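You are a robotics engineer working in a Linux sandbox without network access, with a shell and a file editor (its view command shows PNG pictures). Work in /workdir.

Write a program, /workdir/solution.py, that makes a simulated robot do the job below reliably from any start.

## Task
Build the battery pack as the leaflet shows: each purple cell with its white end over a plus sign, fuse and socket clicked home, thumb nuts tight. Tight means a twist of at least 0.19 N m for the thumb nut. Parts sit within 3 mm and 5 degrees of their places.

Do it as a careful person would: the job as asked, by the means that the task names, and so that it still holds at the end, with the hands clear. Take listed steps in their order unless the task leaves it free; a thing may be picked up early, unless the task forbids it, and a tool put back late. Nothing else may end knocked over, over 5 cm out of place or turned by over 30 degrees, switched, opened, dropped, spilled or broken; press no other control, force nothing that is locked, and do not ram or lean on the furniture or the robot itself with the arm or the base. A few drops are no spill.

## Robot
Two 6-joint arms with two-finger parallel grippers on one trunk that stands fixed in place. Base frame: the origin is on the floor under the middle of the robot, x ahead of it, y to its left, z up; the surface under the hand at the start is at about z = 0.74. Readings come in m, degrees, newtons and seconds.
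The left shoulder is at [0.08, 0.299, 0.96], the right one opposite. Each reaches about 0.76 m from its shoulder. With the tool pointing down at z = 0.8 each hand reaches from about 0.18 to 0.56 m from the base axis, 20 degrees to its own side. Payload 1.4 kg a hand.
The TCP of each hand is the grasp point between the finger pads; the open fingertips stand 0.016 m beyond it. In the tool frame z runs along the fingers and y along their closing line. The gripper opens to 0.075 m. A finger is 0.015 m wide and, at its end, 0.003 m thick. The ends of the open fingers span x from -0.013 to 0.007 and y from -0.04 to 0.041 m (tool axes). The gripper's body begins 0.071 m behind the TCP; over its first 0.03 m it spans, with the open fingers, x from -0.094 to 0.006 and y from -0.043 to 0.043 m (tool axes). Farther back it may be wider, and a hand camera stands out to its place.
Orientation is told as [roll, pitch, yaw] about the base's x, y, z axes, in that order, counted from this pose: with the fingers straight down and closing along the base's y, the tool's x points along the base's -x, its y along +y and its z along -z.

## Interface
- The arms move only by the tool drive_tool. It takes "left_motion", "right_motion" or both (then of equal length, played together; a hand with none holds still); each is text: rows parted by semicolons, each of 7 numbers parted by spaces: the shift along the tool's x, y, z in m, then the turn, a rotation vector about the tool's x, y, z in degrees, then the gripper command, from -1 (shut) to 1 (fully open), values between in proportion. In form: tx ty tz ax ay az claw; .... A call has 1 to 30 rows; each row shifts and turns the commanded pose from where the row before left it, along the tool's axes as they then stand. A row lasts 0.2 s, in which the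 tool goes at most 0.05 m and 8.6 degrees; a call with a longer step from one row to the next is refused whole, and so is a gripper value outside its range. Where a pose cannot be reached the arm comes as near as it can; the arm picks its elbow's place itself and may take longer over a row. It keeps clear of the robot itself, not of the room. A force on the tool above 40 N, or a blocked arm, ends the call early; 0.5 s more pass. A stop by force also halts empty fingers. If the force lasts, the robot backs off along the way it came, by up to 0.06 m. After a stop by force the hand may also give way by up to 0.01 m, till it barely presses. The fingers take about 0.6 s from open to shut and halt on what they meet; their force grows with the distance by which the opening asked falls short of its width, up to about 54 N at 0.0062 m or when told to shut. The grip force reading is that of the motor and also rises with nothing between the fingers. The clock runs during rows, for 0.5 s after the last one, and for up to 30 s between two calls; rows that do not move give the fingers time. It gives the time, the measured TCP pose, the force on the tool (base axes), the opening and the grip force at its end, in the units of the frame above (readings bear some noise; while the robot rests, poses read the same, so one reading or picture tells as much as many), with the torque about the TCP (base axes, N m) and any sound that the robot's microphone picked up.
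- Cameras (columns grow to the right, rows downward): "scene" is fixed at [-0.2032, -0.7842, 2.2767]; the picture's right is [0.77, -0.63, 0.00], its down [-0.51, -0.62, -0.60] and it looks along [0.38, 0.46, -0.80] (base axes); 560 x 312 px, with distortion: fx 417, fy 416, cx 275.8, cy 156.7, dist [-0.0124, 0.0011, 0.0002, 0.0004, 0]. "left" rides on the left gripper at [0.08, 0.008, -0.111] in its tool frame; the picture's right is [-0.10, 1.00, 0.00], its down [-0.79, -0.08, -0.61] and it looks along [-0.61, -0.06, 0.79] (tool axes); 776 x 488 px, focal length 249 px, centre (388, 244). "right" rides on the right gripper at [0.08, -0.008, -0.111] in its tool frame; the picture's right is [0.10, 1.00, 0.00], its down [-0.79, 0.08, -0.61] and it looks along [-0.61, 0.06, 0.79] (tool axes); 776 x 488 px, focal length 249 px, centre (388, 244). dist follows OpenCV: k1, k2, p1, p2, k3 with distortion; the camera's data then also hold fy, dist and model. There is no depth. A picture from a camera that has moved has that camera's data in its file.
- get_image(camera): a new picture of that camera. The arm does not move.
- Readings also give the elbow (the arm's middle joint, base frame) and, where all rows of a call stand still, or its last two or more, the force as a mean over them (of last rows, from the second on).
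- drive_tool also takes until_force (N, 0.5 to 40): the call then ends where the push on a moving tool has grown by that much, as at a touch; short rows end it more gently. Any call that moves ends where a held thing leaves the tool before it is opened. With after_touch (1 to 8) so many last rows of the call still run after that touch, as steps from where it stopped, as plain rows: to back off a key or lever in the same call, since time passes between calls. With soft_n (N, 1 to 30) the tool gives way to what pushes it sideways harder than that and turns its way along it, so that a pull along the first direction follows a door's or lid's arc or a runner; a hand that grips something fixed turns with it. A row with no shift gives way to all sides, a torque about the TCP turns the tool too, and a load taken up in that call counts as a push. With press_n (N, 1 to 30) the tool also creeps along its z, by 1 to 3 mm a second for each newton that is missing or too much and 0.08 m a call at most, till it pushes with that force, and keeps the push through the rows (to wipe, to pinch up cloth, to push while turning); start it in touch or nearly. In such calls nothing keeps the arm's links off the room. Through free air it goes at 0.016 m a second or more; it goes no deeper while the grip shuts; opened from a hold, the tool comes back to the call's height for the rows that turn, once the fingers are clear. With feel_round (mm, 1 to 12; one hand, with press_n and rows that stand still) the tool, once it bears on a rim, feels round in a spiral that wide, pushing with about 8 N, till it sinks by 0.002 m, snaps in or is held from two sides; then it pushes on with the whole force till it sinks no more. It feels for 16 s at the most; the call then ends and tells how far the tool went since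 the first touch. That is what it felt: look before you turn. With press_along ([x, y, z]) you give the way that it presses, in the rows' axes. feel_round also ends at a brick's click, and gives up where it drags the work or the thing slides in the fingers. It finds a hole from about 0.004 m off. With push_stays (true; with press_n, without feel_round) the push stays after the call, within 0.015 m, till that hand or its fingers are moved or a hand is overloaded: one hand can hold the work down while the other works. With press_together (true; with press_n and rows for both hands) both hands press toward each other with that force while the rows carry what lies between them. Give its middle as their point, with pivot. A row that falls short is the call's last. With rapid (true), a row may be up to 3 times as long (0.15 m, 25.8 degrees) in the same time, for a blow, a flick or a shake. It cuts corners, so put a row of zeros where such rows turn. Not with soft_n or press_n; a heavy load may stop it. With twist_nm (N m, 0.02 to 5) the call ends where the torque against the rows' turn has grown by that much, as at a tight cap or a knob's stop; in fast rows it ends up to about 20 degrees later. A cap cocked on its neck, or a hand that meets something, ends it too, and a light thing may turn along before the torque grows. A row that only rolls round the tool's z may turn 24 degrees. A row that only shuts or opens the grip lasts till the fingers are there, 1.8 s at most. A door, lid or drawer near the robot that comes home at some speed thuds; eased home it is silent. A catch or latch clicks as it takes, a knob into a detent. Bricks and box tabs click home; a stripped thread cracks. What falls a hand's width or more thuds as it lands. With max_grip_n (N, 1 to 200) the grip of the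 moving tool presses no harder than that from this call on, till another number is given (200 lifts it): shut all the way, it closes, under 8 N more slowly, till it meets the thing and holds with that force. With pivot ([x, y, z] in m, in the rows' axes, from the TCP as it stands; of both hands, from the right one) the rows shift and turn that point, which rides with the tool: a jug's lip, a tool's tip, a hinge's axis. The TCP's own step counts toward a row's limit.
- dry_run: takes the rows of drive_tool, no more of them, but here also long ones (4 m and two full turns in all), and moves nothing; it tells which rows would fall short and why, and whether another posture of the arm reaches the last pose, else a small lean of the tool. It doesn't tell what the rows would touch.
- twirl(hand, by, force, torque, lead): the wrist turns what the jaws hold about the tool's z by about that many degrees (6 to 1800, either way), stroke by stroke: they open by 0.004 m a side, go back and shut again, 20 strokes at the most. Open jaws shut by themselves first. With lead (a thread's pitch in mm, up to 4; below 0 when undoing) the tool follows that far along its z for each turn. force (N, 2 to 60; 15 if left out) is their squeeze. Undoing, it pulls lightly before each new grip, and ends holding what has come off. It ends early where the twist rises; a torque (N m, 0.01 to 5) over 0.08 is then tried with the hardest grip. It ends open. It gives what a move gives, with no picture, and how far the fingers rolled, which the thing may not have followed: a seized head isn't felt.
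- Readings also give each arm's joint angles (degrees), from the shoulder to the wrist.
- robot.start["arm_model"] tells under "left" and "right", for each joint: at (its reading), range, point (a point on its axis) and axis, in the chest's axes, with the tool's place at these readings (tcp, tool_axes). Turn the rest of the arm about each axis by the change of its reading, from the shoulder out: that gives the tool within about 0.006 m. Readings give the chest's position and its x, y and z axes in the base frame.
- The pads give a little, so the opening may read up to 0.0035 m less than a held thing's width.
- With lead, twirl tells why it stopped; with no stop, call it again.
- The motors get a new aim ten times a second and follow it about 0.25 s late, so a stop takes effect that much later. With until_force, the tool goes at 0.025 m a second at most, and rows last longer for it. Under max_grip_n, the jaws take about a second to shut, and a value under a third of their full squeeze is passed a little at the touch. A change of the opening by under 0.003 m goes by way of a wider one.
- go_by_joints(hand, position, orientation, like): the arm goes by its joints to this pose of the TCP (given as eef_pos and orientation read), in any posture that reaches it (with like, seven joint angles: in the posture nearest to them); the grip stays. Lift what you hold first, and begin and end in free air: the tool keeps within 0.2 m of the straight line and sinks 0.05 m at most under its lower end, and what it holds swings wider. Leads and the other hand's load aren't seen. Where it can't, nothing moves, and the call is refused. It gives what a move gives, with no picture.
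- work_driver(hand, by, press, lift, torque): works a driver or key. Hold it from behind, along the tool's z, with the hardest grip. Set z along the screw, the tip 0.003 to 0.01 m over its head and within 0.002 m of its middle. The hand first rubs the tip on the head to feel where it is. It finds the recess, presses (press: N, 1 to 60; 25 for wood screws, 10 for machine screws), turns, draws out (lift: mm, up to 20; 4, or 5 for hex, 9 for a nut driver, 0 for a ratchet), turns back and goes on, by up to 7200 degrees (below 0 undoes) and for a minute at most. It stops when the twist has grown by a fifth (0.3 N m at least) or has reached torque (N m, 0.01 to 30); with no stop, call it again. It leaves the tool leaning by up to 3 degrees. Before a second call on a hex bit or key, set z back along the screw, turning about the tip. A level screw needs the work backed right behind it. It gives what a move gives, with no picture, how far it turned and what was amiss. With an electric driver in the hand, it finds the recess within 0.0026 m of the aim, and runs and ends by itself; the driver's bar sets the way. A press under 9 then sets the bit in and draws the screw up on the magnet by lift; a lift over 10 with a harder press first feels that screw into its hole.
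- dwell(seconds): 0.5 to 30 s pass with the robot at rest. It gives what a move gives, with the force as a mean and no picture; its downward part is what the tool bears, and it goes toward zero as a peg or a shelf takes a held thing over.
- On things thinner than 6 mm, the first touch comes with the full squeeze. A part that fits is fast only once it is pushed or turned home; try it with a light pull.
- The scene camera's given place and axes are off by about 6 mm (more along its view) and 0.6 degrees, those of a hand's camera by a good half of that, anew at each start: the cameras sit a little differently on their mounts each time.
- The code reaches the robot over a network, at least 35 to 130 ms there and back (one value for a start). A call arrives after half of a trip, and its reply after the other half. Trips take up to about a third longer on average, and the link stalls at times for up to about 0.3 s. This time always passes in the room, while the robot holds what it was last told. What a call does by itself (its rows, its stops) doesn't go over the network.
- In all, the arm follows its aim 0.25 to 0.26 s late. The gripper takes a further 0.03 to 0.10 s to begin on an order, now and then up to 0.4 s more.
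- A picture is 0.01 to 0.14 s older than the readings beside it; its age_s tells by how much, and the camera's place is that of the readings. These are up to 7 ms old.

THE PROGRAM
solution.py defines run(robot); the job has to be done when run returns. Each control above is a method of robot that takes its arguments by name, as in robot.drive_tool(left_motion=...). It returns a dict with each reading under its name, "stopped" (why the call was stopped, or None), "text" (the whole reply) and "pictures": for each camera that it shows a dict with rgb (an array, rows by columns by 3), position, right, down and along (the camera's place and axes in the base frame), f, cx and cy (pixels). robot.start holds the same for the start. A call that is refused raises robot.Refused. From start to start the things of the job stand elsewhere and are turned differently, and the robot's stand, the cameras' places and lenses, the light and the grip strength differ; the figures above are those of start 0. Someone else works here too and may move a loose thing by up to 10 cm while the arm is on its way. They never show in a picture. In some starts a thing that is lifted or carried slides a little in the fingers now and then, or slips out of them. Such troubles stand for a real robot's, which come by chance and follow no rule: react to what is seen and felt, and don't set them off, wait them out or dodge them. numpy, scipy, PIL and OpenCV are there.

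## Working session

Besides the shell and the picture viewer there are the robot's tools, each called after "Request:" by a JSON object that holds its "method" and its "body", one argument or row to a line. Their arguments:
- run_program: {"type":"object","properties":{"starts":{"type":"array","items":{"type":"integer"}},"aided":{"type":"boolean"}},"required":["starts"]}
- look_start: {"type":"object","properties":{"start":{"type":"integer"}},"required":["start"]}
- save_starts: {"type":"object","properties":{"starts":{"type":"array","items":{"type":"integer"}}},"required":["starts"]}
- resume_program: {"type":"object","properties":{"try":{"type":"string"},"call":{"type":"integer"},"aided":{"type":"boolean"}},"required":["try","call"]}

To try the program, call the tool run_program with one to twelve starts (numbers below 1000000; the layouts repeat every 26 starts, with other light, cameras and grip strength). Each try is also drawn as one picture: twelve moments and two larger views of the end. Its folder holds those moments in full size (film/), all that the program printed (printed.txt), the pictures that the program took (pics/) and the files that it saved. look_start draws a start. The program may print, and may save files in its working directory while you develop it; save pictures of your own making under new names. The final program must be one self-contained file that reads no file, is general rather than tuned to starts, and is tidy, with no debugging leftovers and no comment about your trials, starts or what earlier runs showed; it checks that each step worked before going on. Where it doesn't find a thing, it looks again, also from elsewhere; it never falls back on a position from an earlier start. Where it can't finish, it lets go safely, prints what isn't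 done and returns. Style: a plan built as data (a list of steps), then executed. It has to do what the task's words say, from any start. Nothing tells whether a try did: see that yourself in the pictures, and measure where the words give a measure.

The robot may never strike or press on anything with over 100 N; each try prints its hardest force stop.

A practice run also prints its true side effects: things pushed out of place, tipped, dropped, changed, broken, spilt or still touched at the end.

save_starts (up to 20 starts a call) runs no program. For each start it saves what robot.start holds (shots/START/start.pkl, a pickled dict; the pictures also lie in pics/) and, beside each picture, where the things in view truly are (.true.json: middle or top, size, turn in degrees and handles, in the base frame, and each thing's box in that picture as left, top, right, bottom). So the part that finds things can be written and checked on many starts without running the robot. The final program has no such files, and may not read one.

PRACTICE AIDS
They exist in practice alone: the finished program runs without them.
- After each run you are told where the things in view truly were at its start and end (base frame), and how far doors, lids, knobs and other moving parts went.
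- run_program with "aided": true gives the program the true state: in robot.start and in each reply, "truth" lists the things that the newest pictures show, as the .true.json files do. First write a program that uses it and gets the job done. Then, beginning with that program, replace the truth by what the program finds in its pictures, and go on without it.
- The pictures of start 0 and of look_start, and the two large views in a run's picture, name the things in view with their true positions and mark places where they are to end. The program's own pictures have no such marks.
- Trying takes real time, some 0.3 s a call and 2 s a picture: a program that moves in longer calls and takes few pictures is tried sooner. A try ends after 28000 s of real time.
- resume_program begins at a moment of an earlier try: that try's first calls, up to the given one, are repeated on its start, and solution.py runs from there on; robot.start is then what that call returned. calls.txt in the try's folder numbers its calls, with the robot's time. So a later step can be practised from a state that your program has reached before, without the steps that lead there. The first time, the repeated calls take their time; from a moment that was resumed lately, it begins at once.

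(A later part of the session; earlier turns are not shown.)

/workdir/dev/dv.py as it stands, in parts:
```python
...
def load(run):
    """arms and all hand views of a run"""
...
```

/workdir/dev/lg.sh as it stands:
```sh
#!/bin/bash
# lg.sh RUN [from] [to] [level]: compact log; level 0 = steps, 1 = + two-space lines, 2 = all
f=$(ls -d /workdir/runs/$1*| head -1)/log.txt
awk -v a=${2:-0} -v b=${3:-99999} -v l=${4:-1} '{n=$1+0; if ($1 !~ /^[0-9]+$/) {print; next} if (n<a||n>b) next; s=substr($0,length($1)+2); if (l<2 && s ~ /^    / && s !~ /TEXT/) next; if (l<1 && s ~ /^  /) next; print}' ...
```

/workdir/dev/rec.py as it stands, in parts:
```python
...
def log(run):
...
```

```bash
cd /workdir/dev; ./lg.sh 028 86 182 2
```

```text
86 TEXT None | ['taken']
86 TEXT None | ['taken']
86 ===== blue plate t 0 cpu 0
92 match blue plate 0.68 -> [0.67] [-1 0.8 0.9 0 -0.7 0 ]
92 plan first 0.03 last 0.77 direct 2.05
92 move blue plate [534 160 22] left w 5.20 open 19.20 skew 0 cost 0.44 joints [-7 60 45 76 30 92] direct
95 hover 0.61 218 [0.8 0.7 -0.3 0 0.7 0 ]
97 settle 1.19 0.49
98 down [-0.3 0 -0.3 0.2 -0.2 -0.1] [-0.3 0.6 2 ]
99 gap 4.40 of 5.20
103 housing 0.69 626 1 err [-0.4 0.2 -0.3 -0.1 0.1 0.1]
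103 held [0.57, 0.57, 0.57, 0.41, 0.58, 0.19, 0.67] 1 127 [1.3 0 0 0.3 0 -0.2] [1.1 0 0.2 0.3 0 -0.2] gap 4.40
103 line-up 4.66 1.71 release [-0.8 0 2.1 -0.1 -3 0 ] 13.20
105 settle 0.64 0.76
106 housing 0.71 649 1 err [-1.9 -1.5 -0.2 -0.2 0.1 -0.1]
106 held [0.54, 0.54, 0.54, 0.4, 0.53, 0.4, 0.33] 1 128 [0.5 0.1 -0.5 0.1 0.2 -0.1] [0.1 0.1 0 0 0.1 -0.1] gap 4.40
106 line-up 2.43 1.21 release [-0.8 0 2.1 -0.1 -3 0 ] 13.20
108 settle 0.75 1.86
109 housing 0.69 653 1 err [-1.4 -1.1 0.4 -0.2 0.1 -0.1]
109 held [0.56, 0.56, 0.55, 0.35, 0.54, 0.09, 0.46] 0 128 [0.5 0 -0.7 -0.1 0.1 0.1] [0 0 -0.1 -0.1 0 0.1] gap 4.40
109 line-up 1.00 2.54 release [-0.8 0 2.1 -0.1 -3 0 ] 13.20
110 down 6.47 [0.1 0.3 1.5 0.1 -0.1 0.2] [-1.5 1.4 0.5]
111 down 0.00 [0.2 0.4 1.4 0.1 0 0.3] [-5.1 2.4 -0.8]
112 down 0.00 [-0.6 1.6 -5.2 0.6 0.5 0.7] [4.2 -3 -1.5]
113 down 6.39 [2 -2.8 2.5 -0.7 -0.6 0.5] [-4.5 2.7 0.9]
114 down 0.00 [2.9 -4.9 6.5 -1.3 -0.6 0.4] [-3.4 3.4 3.3]
115 down 6.93 [0.6 -8.2 7.9 -2.3 0 0.2] [-5 4.5 6.4]
118 wiggle -0.77 [1.1 0.3 1.3]
119 down 0.00 [0.3 -6.7 8.4 -2 0.1 0 ] [-6.3 4.9 4.6]
122 wiggle -0.89 [1 0.7 5.6]
123 down 0.00 [-0.2 -5 6.4 -1.4 0 -0.1] [1 -0.1 7.3]
127 housing 0.68 647 1 err [0 -0.1 -0.3 -0.3 0.3 0.1]
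127 held [0.49, 0.48, 0.55, 0.56, 0.57, 0.42, 0.32] 0 132 [1.3 -0.7 0.7 0.8 -0.6 0.3] [1.4 -0.6 0 0.6 -0.5 0.3] gap 4.40
127 line-up 3.15 1.46 release [-0.8 0 0.1 -0.1 -3 0 ] 13.20
129 settle 1.48 1.00
130 housing 0.69 683 1 err [-1 -1.1 -0.9 -0.2 0.3 0 ]
130 held [0.52, 0.52, 0.52, 0.23, 0.5, 0.0, 0.04] 0 128 [0.2 0 0.6 -0.1 -0.3 0.1] [0.4 0.1 0.1 -0.1 -0.2 0.1] gap 4.40
130 line-up 2.66 1.81 release [-0.8 0 0.1 -0.1 -3 0 ] 13.20
132 settle 0.76 3.01
133 housing 0.69 651 1 err [-0.7 -2.5 1.1 -0.4 0.2 -0.1]
133 held [0.46, 0.46, 0.54, 0.52, 0.46, 0.15, 0.42] 0 133 [-3.1 -0.6 3.9 0.8 -0.2 -0.4] [-0.9 -0.3 0.4 0.6 0.1 -0.3] gap 4.40
133 line-up 1.56 4.88 release [-0.8 0 0.1 -0.1 -3 0 ] 13.20
135 settle 1.98 0.67
137 settle 1.83 2.44
138 housing 0.70 700 1 err [-1.4 -1.9 -0.3 -0.1 0.2 -0.2]
138 held [0.49, 0.49, 0.51, 0.45, 0.55, 0.06, 0.38] 0 136 [-1.3 -0.7 2.4 1.1 -0.1 -0.4] [0.3 -0.4 -0.2 0.9 0.1 -0.3] gap 4.40
138 line-up 1.96 4.29 release [-0.8 0 0.1 -0.1 -3 0 ] 13.20
139 down 8.65 [-0.9 -0.4 -3 -0.2 0.6 0.1] [3 -1.4 -1 ]
140 down 0.00 [-1 0.2 -0.7 -0.3 0.4 0.1] [1.9 -0.8 0.4]
141 down 0.00 [-1.3 0.1 -5.5 0.2 0.7 0.4] [3.9 -2.9 -0.2]
142 down 6.42 [2.6 -2.5 3 -1 -0.4 0.4] [-2.1 1.5 -0.5]
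143 down 0.00 [-0.4 0.2 1.5 -0.4 0.3 0.5] [-1.7 1.4 0.3]
144 down 0.00 [-1.2 -0.6 0.3 -0.3 0.3 0.7] [-5.7 3.1 -0.5]
145 down 7.93 [-1.2 -1.2 3.7 -0.5 0.3 0.4] [-4.2 3.8 2.3]
146 down 0.00 [-1.4 -3.9 7.6 -1.6 0.7 0.1] [-2.5 2.8 6.9]
149 wiggle 1.13 [-1.7 0.3 5 ]
150 down 0.00 [-0.2 -6.9 7.8 -1.9 0.3 -0.6] [0 -0.3 8.6]
153 wiggle 0.93 [1.5 -1.5 7 ]
154 down 0.00 [-0.4 -6.1 7.7 -1.8 0.4 -0.6] [-6 3.9 5.7]
158 housing 0.70 668 1 err [0.5 0.2 0.3 -0.2 0.2 0.1]
158 held [0.37, 0.05, 0.37, 0.19, 0.37, 0.17, 0.08] 0 136 [-2.3 -0.3 3.7 0.6 -0.1 -0.3] [-0.2 0 0.2 0.4 0.1 -0.3] gap 4.40
158 line-up 1.89 1.65 release [-0.8 0 0.1 -0.1 -3 0 ] 13.20
160 settle 1.65 2.56
162 settle 1.66 2.09
163 housing 0.67 663 1 err [0.5 0 0.1 -0.2 0.2 0.1]
163 held [0.46, 0.45, 0.45, 0.47, 0.48, 0.36, 0.12] 0 135 [-2 -0.3 3.2 0.3 -0.1 -0.2] [-0.1 0 -0.1 0.1 0 -0.1] gap 4.40
163 line-up 1.80 1.73 release [-0.8 0 0.1 -0.1 -3 0 ] 13.20
164 down 6.72 [0.3 0.2 1.5 -0.3 -0.1 0 ] [0.4 0.1 0.4]
165 down 0.00 [0.7 -0.3 2 -0.3 -0.1 0 ] [0.3 1 -0.5]
166 down 0.00 [-2.5 -0.4 -5.1 0.2 0.6 0.4] [3.8 -2.6 -1.3]
167 down 6.41 [0 -4.7 3.1 -1.5 -0.1 0.3] [-2.1 0.9 -0.5]
168 down 0.00 [-0.8 -2.8 1.4 -0.9 0.4 0.4] [-4 3.3 0.1]
169 down 0.00 [-2.8 -2.3 1.4 -0.7 0.6 0.6] [-5.8 3.1 0.6]
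170 down 7.92 [-2.5 -1.5 2.7 -0.7 0.6 0.4] [-1.5 1 1.2]
171 down 0.00 [-2.7 -4.8 7.3 -1.6 0.8 0 ] [-2.1 3 6.4]
174 wiggle 0.80 [1.8 -2.7 7.2]
175 down 0.00 [-1.4 -8.9 7.4 -2.1 0.5 -0.4] [-4.6 1.2 6.5]
178 wiggle 1.00 [1.6 -2.8 5.8]
179 down 0.00 [-1.7 -9 7.6 -2.3 0.4 -0.7] [1.2 -0.8 9.3]
180 TROUBLE the blue plate does not go in
 File "/workdir/dev/main.py", line 27, in run
 checkpoint(w,seat.name);w.fill(seat);log('truth',truth(R,seat.kind,seat.place),'seat',seat.place)
 ~~~~~~^^^^^^
 File "/workdir/dev/src/l_job.py", line 163, in fill
 raise Stuck("the %s could not be put in" % seat.name)
g_scene.Stuck: the bar could not be put in
```

```bash
cd /workdir/dev; cat sh.py; ls /workdir/runs/028_start7 | head -30; ls /workdir/runs/028_start7/pics | head -40; ls /workdir/runs/028_start7/film; ./lg.sh 028 255 305 2
```

```text
"""python sh.py RUN first last [cols] [size]: contact sheet of the overlays between two call numbers"""
import sys,glob,os,cv2,numpy as np
from rec import folder
from hfit import sheet
F=[f for f in sorted(glob.glob(folder(sys.argv[1])+'/dbg/*.jpg')) if int(sys.argv[2])<=int(os.path.basename(f)[:4])<=int(sys.argv[3])]
c=int(sys.argv[4]) if len(sys.argv)>4 else 4;s=int(sys.argv[5]) if len(sys.argv)>5 else 360
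sheet([cv2.resize(cv2.imread(f)[...,::-1],(s,s),interpolation=cv2.INTER_AREA) for f in F],c);print(len(F))
calls.txt
ck_1151_end.pkl
ck_309_redplate.pkl
ck_582_cell1.pkl
ck_698_bar.pkl
ck_86_blueplate.pkl
dbg
film
film.png
log.txt
pics
printed.txt
rec.pkl
solution.py
1001_left.json
1001_left.png
1003_left.json
1003_left.png
1005_left.json
1005_left.png
1007_left.json
1007_left.png
1009_left.json
1009_left.png
1011_left.json
1011_left.png
1013_left.json
1013_left.png
1015_left.json
1015_left.png
1017_left.json
1017_left.png
1019_left.json
1019_left.png
1021_left.json
1021_left.png
1023_left.json
1023_left.png
1026_left.json
1026_left.png
1028_left.json
1028_left.png
1030_left.json
1030_left.png
1032_left.json
1032_left.png
1034_left.json
1034_left.png
1036_left.json
1036_left.png
1038_left.json
1038_left.png
1040_left.json
1040_left.png
00_135s.png
01_195s.png
02_250s.png
03_348s.png
04_433s.png
05_605s.png
06_749s.png
07_1034s.png
08_1270s.png
09_1734s.png
10_2035s.png
11_2274s.png
255 down 6.43 [-0.1 -3.4 2.6 -1.5 0.1 0.2] [-4.2 3.2 -0.4]
256 down 0.00 [-1.7 -2.5 1.6 -1 0.7 0.1] [1 -0.9 0.9]
257 down 0.00 [-2 -2.7 1.3 -1.1 0.6 0.4] [-5.1 2.7 -0.3]
258 down 7.93 [-2 -2.2 3 -0.9 0.6 0.2] [-0.7 0.5 2.3]
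259 down 0.00 [-2.5 -5.5 7.5 -1.9 0.9 -0.2] [-5.2 4.5 6.6]
262 wiggle 1.44 [3.2 -2.8 6.4]
263 down 0.00 [-1.2 -8.3 8 -2.5 0.1 -0.6] [1.2 -1.8 9.1]
266 wiggle 0.73 [3.1 -0.4 6.5]
267 down 0.00 [-1.2 -7.4 8 -2.4 0.5 -0.8] [1.4 -0.7 9.5]
268 TROUBLE the blue plate does not go in
272 held [0.62, 0.62, 0.6] 0 132 [-0.9 -0.7 1.3 1.2 -0.1 -0.4] [-0.2 -0.6 -0.2 1.1 0.1 -0.3] gap 4.20
275 plan first 0.48 last 0.77 direct 1.31
275 move blue plate [235 -60 16] right w 5.20 open 19.20 skew 0 cost 0.28 joints [55 20 117 33 -3 -20] direct
280 hover 0.87 173 [0 -5.2 0.2 0 0 1.3]
282 settle 1.16 0.22
283 down [-0.2 -0.6 0.2 0 -0.1 0.2] [-0.4 -0.2 1.8]
284 gap 4.60 of 5.20
288 housing 0.71 700 1 err [-0.1 -0.9 -1 0.4 -0.1 0 ]
288 held [0.59, 0.55, 0.59] 0 121 [-0.4 0.3 0.4 -0.4 -0.1 0 ] [-0.1 0.3 0 -0.4 -0.1 0 ] gap 4.50
288 line-up 1.80 1.57 release [0 0 2 0 0 0] 13.20
290 settle 0.86 1.96
291 housing 0.73 700 1 err [0.3 -1.1 -0.4 0.4 -0.1 0 ]
291 held [0.57, 0.59, 0.57] 1 124 [-0.2 0.1 0.3 -0.2 0 0 ] [0 0 0 -0.1 0 0 ] gap 4.50
291 line-up 1.30 2.55 release [0 0 2 0 0 0] 13.20
292 down 6.30 [0.7 0.8 1.2 0.2 -0.1 0.5] [0.4 0.5 1.3]
293 down 0.00 [-0.2 1 1 0.2 0 0.6] [-2.3 -1.5 0.1]
294 down 0.00 [1.9 0.4 2.1 0.2 -0.5 0.9] [-3.1 -3.1 -1 ]
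295 down 7.98 [-1.9 -0.6 -1.6 -0.6 0.4 0 ] [3 0.3 0 ]
296 down 0.00 [-1.1 -1.1 1.9 -0.5 0.1 0 ] [0.2 -0.4 0.6]
297 down 0.00 [-1.9 -0.6 1.3 -0.4 0.1 0.1] [-4.5 -2 -0.4]
298 down 7.01 [-1.1 0 2.6 -0.3 0 0 ] [-0.5 -0.2 0.5]
299 down 0.00 [-1.1 -0.1 2.3 -0.3 0 0 ] [-1.6 0.6 0.2]
300 housing 0.73 649 1 err [0.1 -0.7 -0.9 0.4 0.2 -0.1]
300 held [0.37, 0.39, 0.37, 0.29, 0.29, 0.33, 0.24] 1 87 [-0.2 -0.2 0.2 0.2 0 0 ] [0 -0.2 0 0.4 0 0 ] gap 4.50
300 inserted 3.25 [0.9 0.6 2.7 -0.4 -0.7 0.1]
303 housing 0.72 700 1 err [0.6 -0.6 0.8 0.5 0.2 -0.1]
303 seat 0.30 miss 0.53 1.12 [0.4 0 1.1 0 0 -0.1]
305 housing 0.70 700 1 err [-0.9 1.3 -0.3 0.2 0.1 0.4]
 File "/workdir/dev/main.py", line 27, in run
 checkpoint(w,seat.name);w.fill(seat);log('truth',truth(R,seat.kind,seat.place),'seat',seat.place)
 ~~~~~~^^^^^^
 File "/workdir/dev/src/l_job.py", line 163, in fill
 raise Stuck("the %s could not be put in" % seat.name)
g_scene.Stuck: the bar could not be put in
```

```bash
cd /workdir/dev; export OMP_NUM_THREADS=1 OPENBLAS_NUM_THREADS=1; python sh.py 028_start7 100 310 5 300; ls /workdir/runs/028_start7/dbg | head -50
```

```text
26
0092_001.jpg
0092_002.jpg
0092_003.jpg
0095_004.jpg
0103_005.jpg
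0106_006.jpg
0109_007.jpg
0127_008.jpg
0130_009.jpg
0133_010.jpg
0138_011.jpg
0158_012.jpg
0163_013.jpg
0184_014.jpg
0190_015.jpg
0200_016.jpg
0205_017.jpg
0223_018.jpg
0228_019.jpg
0248_020.jpg
0251_021.jpg
0272_022.jpg
0280_023.jpg
0288_024.jpg
0291_025.jpg
0300_026.jpg
0303_027.jpg
0309_028.jpg
0309_029.jpg
0309_030.jpg
0316_031.jpg
0316_032.jpg
0316_033.jpg
0319_034.jpg
0327_035.jpg
0330_036.jpg
0349_037.jpg
0352_038.jpg
0371_039.jpg
0374_040.jpg
0379_041.jpg
0382_042.jpg
0402_043.jpg
0408_044.jpg
0416_045.jpg
0421_046.jpg
0440_047.jpg
0445_048.jpg
0448_049.jpg
0467_050.jpg
```

View /workdir/v/a.png

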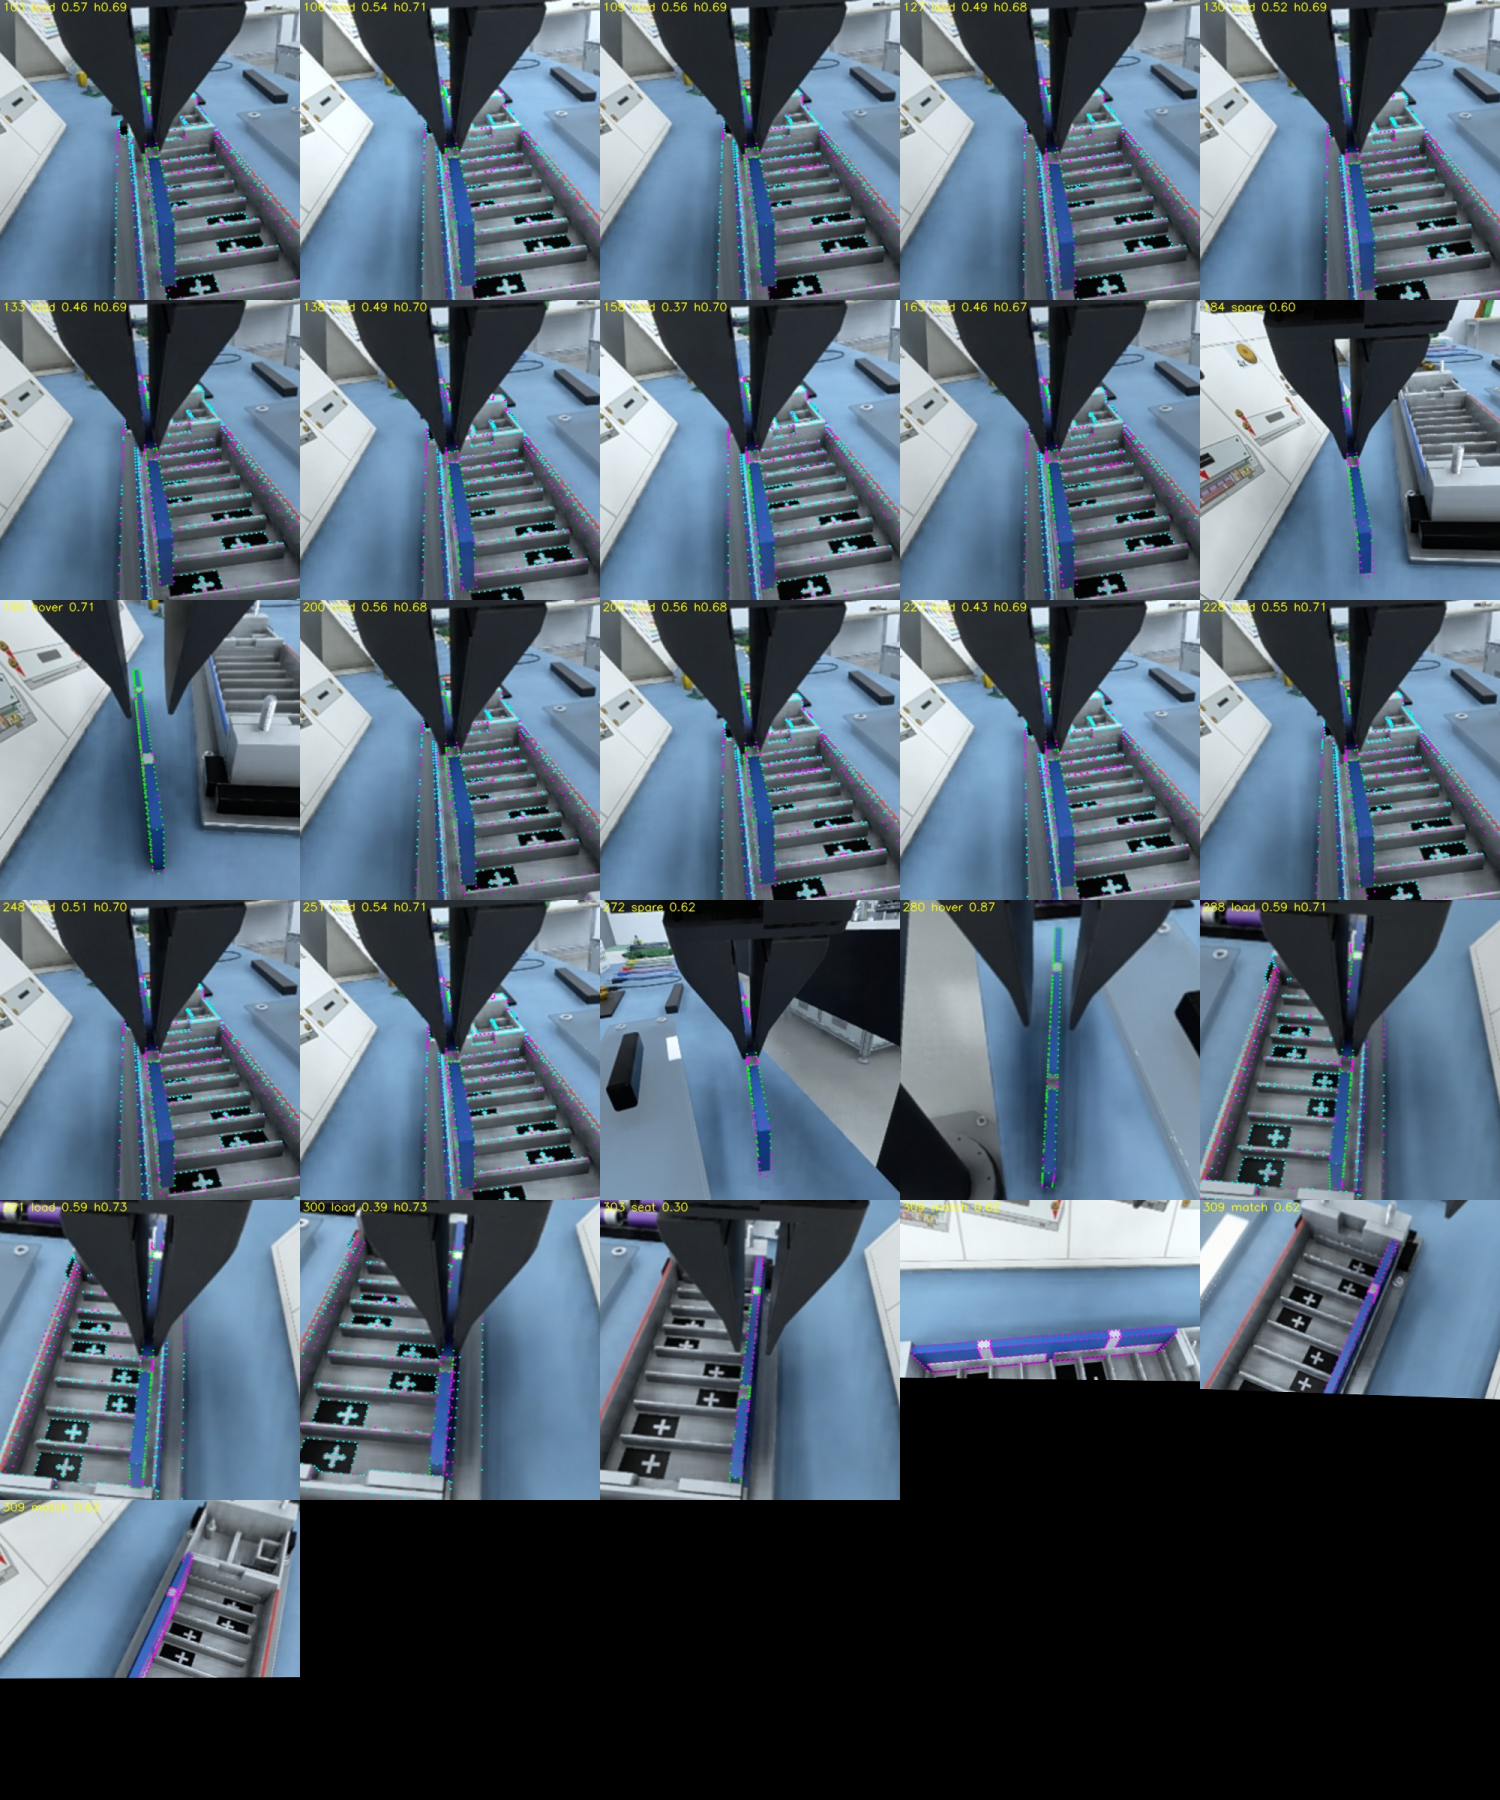

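```bash
cd /workdir/dev; ls /workdir/runs/028_start7/pics | grep png | sort -n | head -40 | tr '\n' ' '; cat rp.py; cat tt.py; cat rec.py
```

```text
105_left.png 107_left.png 109_left.png 112_left.png 115_left.png 125_left.png 128_left.png 132_left.png 154_left.png 157_left.png 160_left.png 166_left.png 189_left.png 195_left.png 219_left.png 225_left.png 236_left.png 242_left.png 262_left.png 267_left.png 289_left.png 292_left.png 315_left.png 324_right.png 332_right.png 335_right.png 345_right.png 348_right.png 350_right.png 352_right.png 354_right.png 357_left.png 360_left.png 362_left.png 365_left.png 373_left.png 377_left.png 397_left.png 400_left.png 420_left.png """replay helper: replay(run, module, patch) runs the module's run() on the recorded replies"""
from wrap import *
import rec,importlib,tempfile
def replay(run,module,stop=None):
    R=rec.Replay(run,stop);d='/tmp/rp';os.makedirs(d,exist_ok=True);os.system('rm -rf /tmp/rp/*');os.chdir(d)
    try: importlib.import_module(module).run(R)
    except rec.End: pass
    os.chdir('/workdir/dev')
def tile(view,centre,half,fit,label,size=400):
    im,proj=crop(view,np.array(centre,float),half,size)
    for e,at in ([(fit.edges[0],fit.pose)] if fit else []):
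        for p,w,d,ok in zip(proj(apply(at,e.points)),e.weight,e.misses(at),e.tints_agree(at,[(0,0)]).all(1)[0]):
            cv2.circle(im,tuple((p*16).astype(int)),20,(0,255,0) if w>.3 and abs(d)<.7 else (255,0,255),-1,cv2.LINE_AA,4)
            if not ok: cv2.circle(im,tuple((p*16).astype(int)),60,(255,0,0),1,cv2.LINE_AA,4)
    cv2.putText(im,label,(3,14),0,.5,(255,255,0),1,cv2.LINE_AA);return im
"""python tt.py RUN first_call from to name...: truth over calls"""
import rec,sys
L=rec.log(sys.argv[1]);n0=int(sys.argv[2]);last={}
for k,(name,kw,r) in enumerate(L):
    n=n0+k
    if not int(sys.argv[3])<=n<=int(sys.argv[4]): continue
    for nm in sys.argv[5:]:
        T=[([round(c*1000) for c in t['centre']],t['yaw'],t['tilt']) for t in r.get('truth',[]) if nm in t['name']]
        if T and T!=last.get(nm): print(n,name[:5],nm,T,'tcp',[round(c*1000,1) for c in r.get('right_eef_pos',[])],r.get('right_orientation'),r.get('right_finger_gap'));last[nm]=T
import pickle,numpy as np,cv2,glob,os,time
class Recorder:
    """logs calls and replies (pictures by number) so that a run can be replayed offline"""
    def __init__(s,robot,n0=0):
        s._r=robot;s.start=robot.start;s.Refused=robot.Refused;s.f=open('rec.pkl','wb');s.n=n0;s._dump('start',{},robot.start);s.truth=robot.start.get('truth')
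    def _dump(s,name,kw,r):
        r=dict(r)
        if r.get('pictures'): r['pictures']={k:{**p,'rgb':s.n if name!='start' else cv2.imencode('.png',p['rgb'])[1]} for k,p in r['pictures'].items()}
        pickle.dump((name,kw,r),s.f);s.f.flush()
    def __getattr__(s,name):
        def call(**kw):
            r=getattr(s._r,name)(**kw);s.n+=1;s._dump(name,kw,r);s.last=r
            if r.get('truth'): s.truth=r['truth']
            return r
        return call
def folder(run): return sorted(glob.glob('/workdir/runs/%s*'%run))[0] if not os.path.isdir(run) else run
def log(run):
    L=[];f=open(folder(run)+'/rec.pkl','rb')
    try:
        while 1: L.append(pickle.load(f))
    except (EOFError,pickle.UnpicklingError): pass
    F=sorted(glob.glob(folder(run)+'/pics/*.png'),key=lambda f:int(os.path.basename(f).split('_')[0]));G=[l for l in L if l[0]=='get_image']
    F=[f for f in F if not os.path.basename(f).startswith('000_')];F=F[len(F)-len(G):] if len(F)>len(G) else F
    for l,f in zip(G,F): l[2]['pictures'][l[1]['camera']]['rgb']=f
    for k,p in L[0][2].get('pictures',{}).items():
        if isinstance(p['rgb'],int): p['rgb']=folder(run)+'/pics/000_%s.png'%k
    return L
def fill(run,r):
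    r=dict(r)
    if r.get('pictures'): r['pictures']={k:{**p,'rgb':np.ascontiguousarray(cv2.imread(p['rgb'])[...,::-1]) if isinstance(p['rgb'],str) else cv2.imdecode(p['rgb'],1)} for k,p in r['pictures'].items()}
    return r
class End(BaseException): pass
class Replay:
    class Refused(Exception): pass
    def __init__(s,run,stop=None): s.run=run;s.L=log(run);s.start=fill(run,s.L[0][2]);s.n=0;s.stop=stop
    def __getattr__(s,name):
        def call(**kw):
            k=s.n+1
            if name=='get_image':
                while k<len(s.L) and s.L[k][0]!=name: k+=1
            elif k<len(s.L) and s.L[k][0]=='get_image': return s.last
            if k>=len(s.L) or (s.stop and k>s.stop): raise End()
            s.n=k;r=fill(s.run,s.L[k][2])
            if name!='get_image': s.last=r
            return r
        return call
```

```bash
cd /workdir/dev; python - <<'E'
import rec
L=rec.log('028_start7');n0=86
for k,(name,kw,r) in enumerate(L):
    n=n0+k
    if n in (103,112,114,115,119,123,144,145,146,150,299,303):
        print(n,name,list(r.get('pictures',{})),[(t['name'],t['centre'],t.get('yaw'),t.get('tilt')) for t in r.get('truth',[]) if 'plate' in t['name'] or 'hous' in t['name'] or 'jig' in t['name'] or 'case' in t['name']])
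print(L[0][2]['truth'][:20])
E
sed -n 100,125p /workdir/runs/028_start7/calls.txt | cut -c1-150
```

```text
103 get_image ['left'] [('contact plate', [0.493, 0.174, 0.761], -100.0, 0), ('contact plate', [0.497, -0.1, 0.809], -91.0, 4)]
112 drive_tool [] [('contact plate', [0.493, 0.174, 0.761], -100.0, 0), ('contact plate', [0.497, -0.093, 0.789], -89.0, 3)]
114 drive_tool [] [('contact plate', [0.493, 0.174, 0.761], -100.0, 0), ('contact plate', [0.503, -0.1, 0.79], -90.0, 4)]
115 drive_tool [] [('contact plate', [0.493, 0.174, 0.761], -100.0, 0), ('contact plate', [0.505, -0.107, 0.787], -90.0, 5)]
119 drive_tool [] [('contact plate', [0.493, 0.174, 0.761], -100.0, 0), ('contact plate', [0.504, -0.105, 0.782], -90.0, 9)]
123 drive_tool [] [('contact plate', [0.493, 0.174, 0.761], -100.0, 0), ('contact plate', [0.504, -0.104, 0.78], -91.0, 10)]
144 drive_tool [] [('contact plate', [0.493, 0.174, 0.761], -100.0, 0), ('contact plate', [0.504, -0.101, 0.786], -89.0, 9)]
145 drive_tool [] [('contact plate', [0.493, 0.174, 0.761], -100.0, 0), ('contact plate', [0.504, -0.101, 0.782], -90.0, 9)]
146 drive_tool [] [('contact plate', [0.493, 0.174, 0.761], -100.0, 0), ('contact plate', [0.504, -0.104, 0.78], -90.0, 10)]
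150 drive_tool [] [('contact plate', [0.493, 0.174, 0.761], -100.0, 0), ('contact plate', [0.503, -0.109, 0.781], -91.0, 11)]
299 drive_tool [] [('contact plate', [0.493, 0.174, 0.761], -100.0, 0), ('contact plate', [0.505, -0.092, 0.77], -90.0, 0)]
303 get_image ['right'] [('contact plate', [0.493, 0.174, 0.761], -100.0, 0), ('contact plate', [0.505, -0.092, 0.766], -90.0, 0)]
[{'name': 'battery cell', 'centre': [0.408, 0.227, 0.753], 'size': [0.018, 0.065, 0.018], 'yaw': 89.0, 'tilt': 1, 'foot_top_z': [0.744, 0.762]}, {'name': 'battery cell', 'centre': [0.382, 0.186, 0.753], 'size': [0.018, 0.065, 0.018], 'yaw': -92.0, 'tilt': 0, 'foot_top_z': [0.744, 0.762]}, {'name': 'battery cell', 'centre': [0.38, 0.144, 0.753], 'size': [0.018, 0.065, 0.018], 'yaw': -92.0, 'tilt': 0, 'foot_top_z': [0.744, 0.762]}, {'name': 'battery cell', 'centre': [0.379, 0.102, 0.753], 'size': [0.018, 0.065, 0.018], 'yaw': -92.0, 'tilt': 0, 'foot_top_z': [0.744, 0.762]}, {'name': 'battery cell', 'centre': [0.214, 0.241, 0.749], 'size': [0.018, 0.065, 0.018], 'yaw': -167.0, 'tilt': 0, 'foot_top_z': [0.74, 0.758]}, {'name': 'battery cell', 'centre': [0.302, 0.188, 0.753], 'size': [0.018, 0.065, 0.018], 'yaw': -92.0, 'tilt': 0, 'foot_top_z': [0.744, 0.762]}, {'name': 'battery cell', 'centre': [0.3, 0.146, 0.753], 'size': [0.018, 0.065, 0.018], 'yaw': -92.0, 'tilt': 0, 'foot_top_z': [0.744, 0.762]}, {'name': 'battery cell', 'centre': [0.299, 0.104, 0.753], 'size': [0.018, 0.065, 0.018], 'yaw': -92.0, 'tilt': 0, 'foot_top_z': [0.744, 0.762]}, {'name': 'contact plate', 'centre': [0.493, 0.174, 0.761], 'size': [0.179, 0.005, 0.032], 'yaw': -100.0, 'tilt': 0, 'foot_top_z': [0.745, 0.777]}, {'name': 'contact plate', 'centre': [0.537, 0.167, 0.761], 'size': [0.179, 0.005, 0.032], 'yaw': -100.0, 'tilt': 0,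 'foot_top_z': [0.745, 0.777]}, {'name': 'control board', 'centre': [0.575, -0.526, 0.75], 'size': [0.064, 0.038, 0.02], 'yaw': 125.0, 'tilt': 0, 'foot_top_z': [0.74, 0.76]}, {'name': 'hold-down bar', 'centre': [0.274, -0.416, 0.747], 'size': [0.192, 0.02, 0.014], 'yaw': 81.0, 'tilt': 0, 'foot_top_z': [0.74, 0.754]}, {'name': 'pack lid', 'centre': [0.332, -0.112, 0.759], 'size': [0.312, 0.087, 0.038], 'yaw': -90.0, 'tilt': 0, 'foot_top_z': [0.74, 0.777]}, {'name': 'fuse', 'centre': [0.475, -0.486, 0.75], 'size': [0.009, 0.026, 0.03], 'yaw': 95.0, 'tilt': 90, 'foot_top_z': [0.746, 0.755]}, {'name': 'output socket', 'centre': [0.61, -0.609, 0.756], 'size': [0.022, 0.016, 0.032], 'yaw': -57.0, 'tilt': 0, 'foot_top_z': [0.74, 0.772]}, {'name': 'thumb nut', 'centre': [0.44, -0.316, 0.748], 'size': [0.026, 0.026, 0.015], 'yaw': 19.0, 'tilt': 4, 'foot_top_z': [0.739, 0.757]}]
100 161.9 s drive_tool
101 165.4 s drive_tool
102 167.3 s drive_tool
103 167.4 s get_image
104 169.6 s drive_tool
105 171.5 s drive_tool
106 171.6 s get_image
107 173.7 s drive_tool
108 175.7 s drive_tool
109 175.7 s get_image
110 177.9 s drive_tool
111 179.6 s drive_tool
112 181.4 s drive_tool
113 183.3 s drive_tool
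114 185.1 s drive_tool
115 186.9 s drive_tool
116 188.4 s drive_tool
117 195.0 s drive_tool
118 200.7 s drive_tool
119 202.7 s drive_tool
120 204.2 s drive_tool
121 210.8 s drive_tool
122 216.6 s drive_tool
123 218.1 s drive_tool
124 220.3 s drive_tool
125 221.9 s drive_tool
```

```bash
cd /workdir; ls; ls shots | tr '\n' ' '; python - <<'E'
import json,glob
for f in sorted(glob.glob('/workdir/shots/7/**/*.true.json',recursive=True)):
    d=json.load(open(f));print(f, type(d))
    T=d if isinstance(d,list) else d.get('things',d)
    for t in T: print('  ',t)
    break
E
cd dev; python - <<'E'
import rec
L=rec.log('028_start7');n0=86
names=set()
for k,(name,kw,r) in enumerate(L):
    n=n0+k
    for t in r.get('truth',[]): names.add(t['name'])
    if 99<=n<=124 or 286<=n<=303:
        print(n,name[:5],[( [round(c*1000) for c in t['centre']],t.get('yaw'),t.get('tilt')) for t in r.get('truth',[]) if 'plate' in t['name']][1:], [round(c*1000,1) for c in r.get('left_eef_pos' if n<200 else 'right_eef_pos',[])])
print(names)
E
```

```text
dev
pics
runs
shots
solution.py
start0
v
0 1 10 11 12 2 3 4 5 6 7 8 9 /workdir/shots/7/pics/000_left.true.json <class 'dict'>
   {'name': 'battery cell', 'centre': [0.408, 0.227, 0.753], 'size': [0.018, 0.065, 0.018], 'yaw': 89.0, 'tilt': 1, 'foot_top_z': [0.744, 0.762], 'box': [464, 170, 481, 217]}
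   {'name': 'battery cell', 'centre': [0.382, 0.186, 0.753], 'size': [0.018, 0.065, 0.018], 'yaw': -92.0, 'tilt': 0, 'foot_top_z': [0.744, 0.762], 'box': [435, 155, 450, 205]}
   {'name': 'battery cell', 'centre': [0.38, 0.144, 0.753], 'size': [0.018, 0.065, 0.018], 'yaw': -92.0, 'tilt': 0, 'foot_top_z': [0.744, 0.762], 'box': [403, 159, 419, 208]}
   {'name': 'battery cell', 'centre': [0.379, 0.102, 0.753], 'size': [0.018, 0.065, 0.018], 'yaw': -92.0, 'tilt': 0, 'foot_top_z': [0.744, 0.762], 'box': [372, 162, 390, 211]}
   {'name': 'battery cell', 'centre': [0.214, 0.241, 0.749], 'size': [0.018, 0.065, 0.018], 'yaw': -167.0, 'tilt': 0, 'foot_top_z': [0.74, 0.758], 'box': [461, 0, 536, 36]}
   {'name': 'battery cell', 'centre': [0.302, 0.188, 0.753], 'size': [0.018, 0.065, 0.018], 'yaw': -92.0, 'tilt': 0, 'foot_top_z': [0.744, 0.762], 'box': [436, 84, 453, 148]}
   {'name': 'battery cell', 'centre': [0.3, 0.146, 0.753], 'size': [0.018, 0.065, 0.018], 'yaw': -92.0, 'tilt': 0, 'foot_top_z': [0.744, 0.762], 'box': [398, 89, 417, 152]}
   {'name': 'battery cell', 'centre': [0.299, 0.104, 0.753], 'size': [0.018, 0.065, 0.018], 'yaw': -92.0, 'tilt': 0, 'foot_top_z': [0.744, 0.762], 'box': [361, 94, 384, 156]}
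   {'name': 'contact plate', 'centre': [0.493, 0.174, 0.761], 'size': [0.179, 0.005, 0.032], 'yaw': -100.0, 'tilt': 0, 'foot_top_z': [0.745, 0.777], 'box': [381, 240, 459, 257]}
   {'name': 'contact plate', 'centre': [0.537, 0.167, 0.761], 'size': [0.179, 0.005, 0.032], 'yaw': -100.0, 'tilt': 0, 'foot_top_z': [0.745, 0.777], 'box': [381, 260, 462, 277]}
   {'name': 'control board', 'centre': [0.575, -0.526, 0.75], 'size': [0.064, 0.038, 0.02], 'yaw': 125.0, 'tilt': 0, 'foot_top_z': [0.74, 0.76], 'box': [94, 295, 123, 318]}
   {'name': 'hold-down bar', 'centre': [0.274, -0.416, 0.747], 'size': [0.192, 0.02, 0.014], 'yaw': 81.0, 'tilt': 0, 'foot_top_z': [0.74, 0.754], 'box': [0, 155, 74, 173]}
   {'name': 'pack lid', 'centre': [0.332, -0.112, 0.759], 'size': [0.312, 0.087, 0.038], 'yaw': -90.0, 'tilt': 0, 'foot_top_z': [0.74, 0.777], 'box': [94, 125, 341, 217]}
   {'name': 'fuse', 'centre': [0.475, -0.486, 0.75], 'size': [0.009, 0.026, 0.03], 'yaw': 95.0, 'tilt': 90, 'foot_top_z': [0.746, 0.755], 'box': [64, 268, 90, 282]}
   {'name': 'output socket', 'centre': [0.61, -0.609, 0.756], 'size': [0.022, 0.016, 0.032], 'yaw': -57.0, 'tilt': 0, 'foot_top_z': [0.74, 0.772], 'box': [69, 316, 94, 335]}
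   {'name': 'thumb nut', 'centre': [0.44, -0.316, 0.748], 'size': [0.026, 0.026, 0.015], 'yaw': 19.0, 'tilt': 4, 'foot_top_z': [0.739, 0.757], 'box': [137, 244, 148, 255]}
99 drive [([537, 167, 761], -100.0, 1)] [540.6, 198.3, 783.4]
100 drive [([536, 167, 782], -100.0, 1)] [540.6, 199.1, 806.9]
101 drive [([496, -100, 822], -91.0, 4)] [493.5, -69.3, 848.2]
102 drive [([497, -100, 809], -91.0, 4)] [494.7, -69.4, 834.4]
103 get_i [([497, -100, 809], -91.0, 4)] []
104 drive [([503, -103, 820], -90.0, 5)] [498.7, -73.1, 847.7]
105 drive [([501, -100, 809], -90.0, 4)] [496.6, -71.1, 835.2]
106 get_i [([501, -100, 809], -90.0, 4)] []
107 drive [([501, -103, 819], -90.0, 5)] [496.9, -73.7, 846.7]
108 drive [([499, -101, 808], -90.0, 4)] [494.7, -72.0, 834.6]
109 get_i [([499, -101, 808], -90.0, 4)] []
110 drive [([499, -102, 804], -90.0, 4)] [495.6, -71.7, 830.1]
111 drive [([499, -102, 798], -90.0, 4)] [495.7, -71.7, 823.5]
112 drive [([497, -93, 789], -89.0, 3)] [494.9, -62.6, 816.6]
113 drive [([503, -97, 791], -89.0, 4)] [497.5, -69.1, 818.1]
114 drive [([503, -100, 790], -90.0, 4)] [498.4, -71.3, 815.8]
115 drive [([505, -107, 787], -90.0, 5)] [501.6, -75.9, 810.3]
116 drive [([505, -107, 786], -90.0, 6)] [501.7, -76.1, 811.3]
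117 drive [([505, -106, 786], -90.0, 6)] [500.7, -76.2, 810.9]
118 drive [([504, -105, 785], -90.0, 7)] [501.2, -74.7, 809.5]
119 drive [([504, -105, 782], -90.0, 9)] [501.3, -74.5, 803.9]
120 drive [([504, -105, 782], -90.0, 9)] [501.0, -75.1, 804.8]
121 drive [([504, -105, 781], -90.0, 9)] [499.9, -75.1, 803.7]
122 drive [([504, -104, 780], -91.0, 10)] [500.4, -73.7, 803.0]
123 drive [([504, -104, 780], -91.0, 10)] [500.7, -72.8, 801.8]
124 drive [([505, -99, 792], -90.0, 8)] [500.8, -69.7, 817.3]
286 drive [([501, -97, 825], -90.0, 3)] [500.6, -115.6, 850.5]
287 drive [([500, -97, 811], -90.0, 3)] [500.1, -116.2, 836.1]
288 get_i [([500, -97, 811], -90.0, 3)] []
289 drive [([503, -97, 818], -90.0, 3)] [503.2, -117.5, 845.4]
290 drive [([500, -99, 808], -90.0, 3)] [500.8, -118.3, 833.3]
291 get_i [([500, -99, 808], -90.0, 3)] []
292 drive [([502, -98, 803], -90.0, 3)] [501.6, -117.1, 828.9]
293 drive [([501, -98, 797], -90.0, 3)] [500.7, -116.9, 822.4]
294 drive [([504, -92, 798], -89.0, 3)] [502.7, -109.3, 823.6]
295 drive [([498, -93, 786], -90.0, 1)] [499.1, -112.6, 812.0]
296 drive [([500, -93, 783], -90.0, 1)] [499.9, -113.1, 807.6]
297 drive [([505, -92, 782], -90.0, 0)] [505.7, -113.2, 807.0]
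298 drive [([505, -93, 777], -90.0, 1)] [505.4, -112.9, 801.4]
299 drive [([505, -92, 770], -90.0, 0)] [505.4, -113.0, 794.1]
300 get_i [([505, -92, 770], -90.0, 0)] []
301 drive [([505, -92, 766], -90.0, 0)] [506.0, -112.1, 793.5]
302 drive [([505, -92, 766], -90.0, 0)] [508.3, -111.8, 818.1]
303 get_i [([505, -92, 766], -90.0, 0)] []
{'control board', 'contact plate', 'fuse', 'battery cell', 'output socket', 'thumb nut', 'pack lid', 'hold-down bar'}
```

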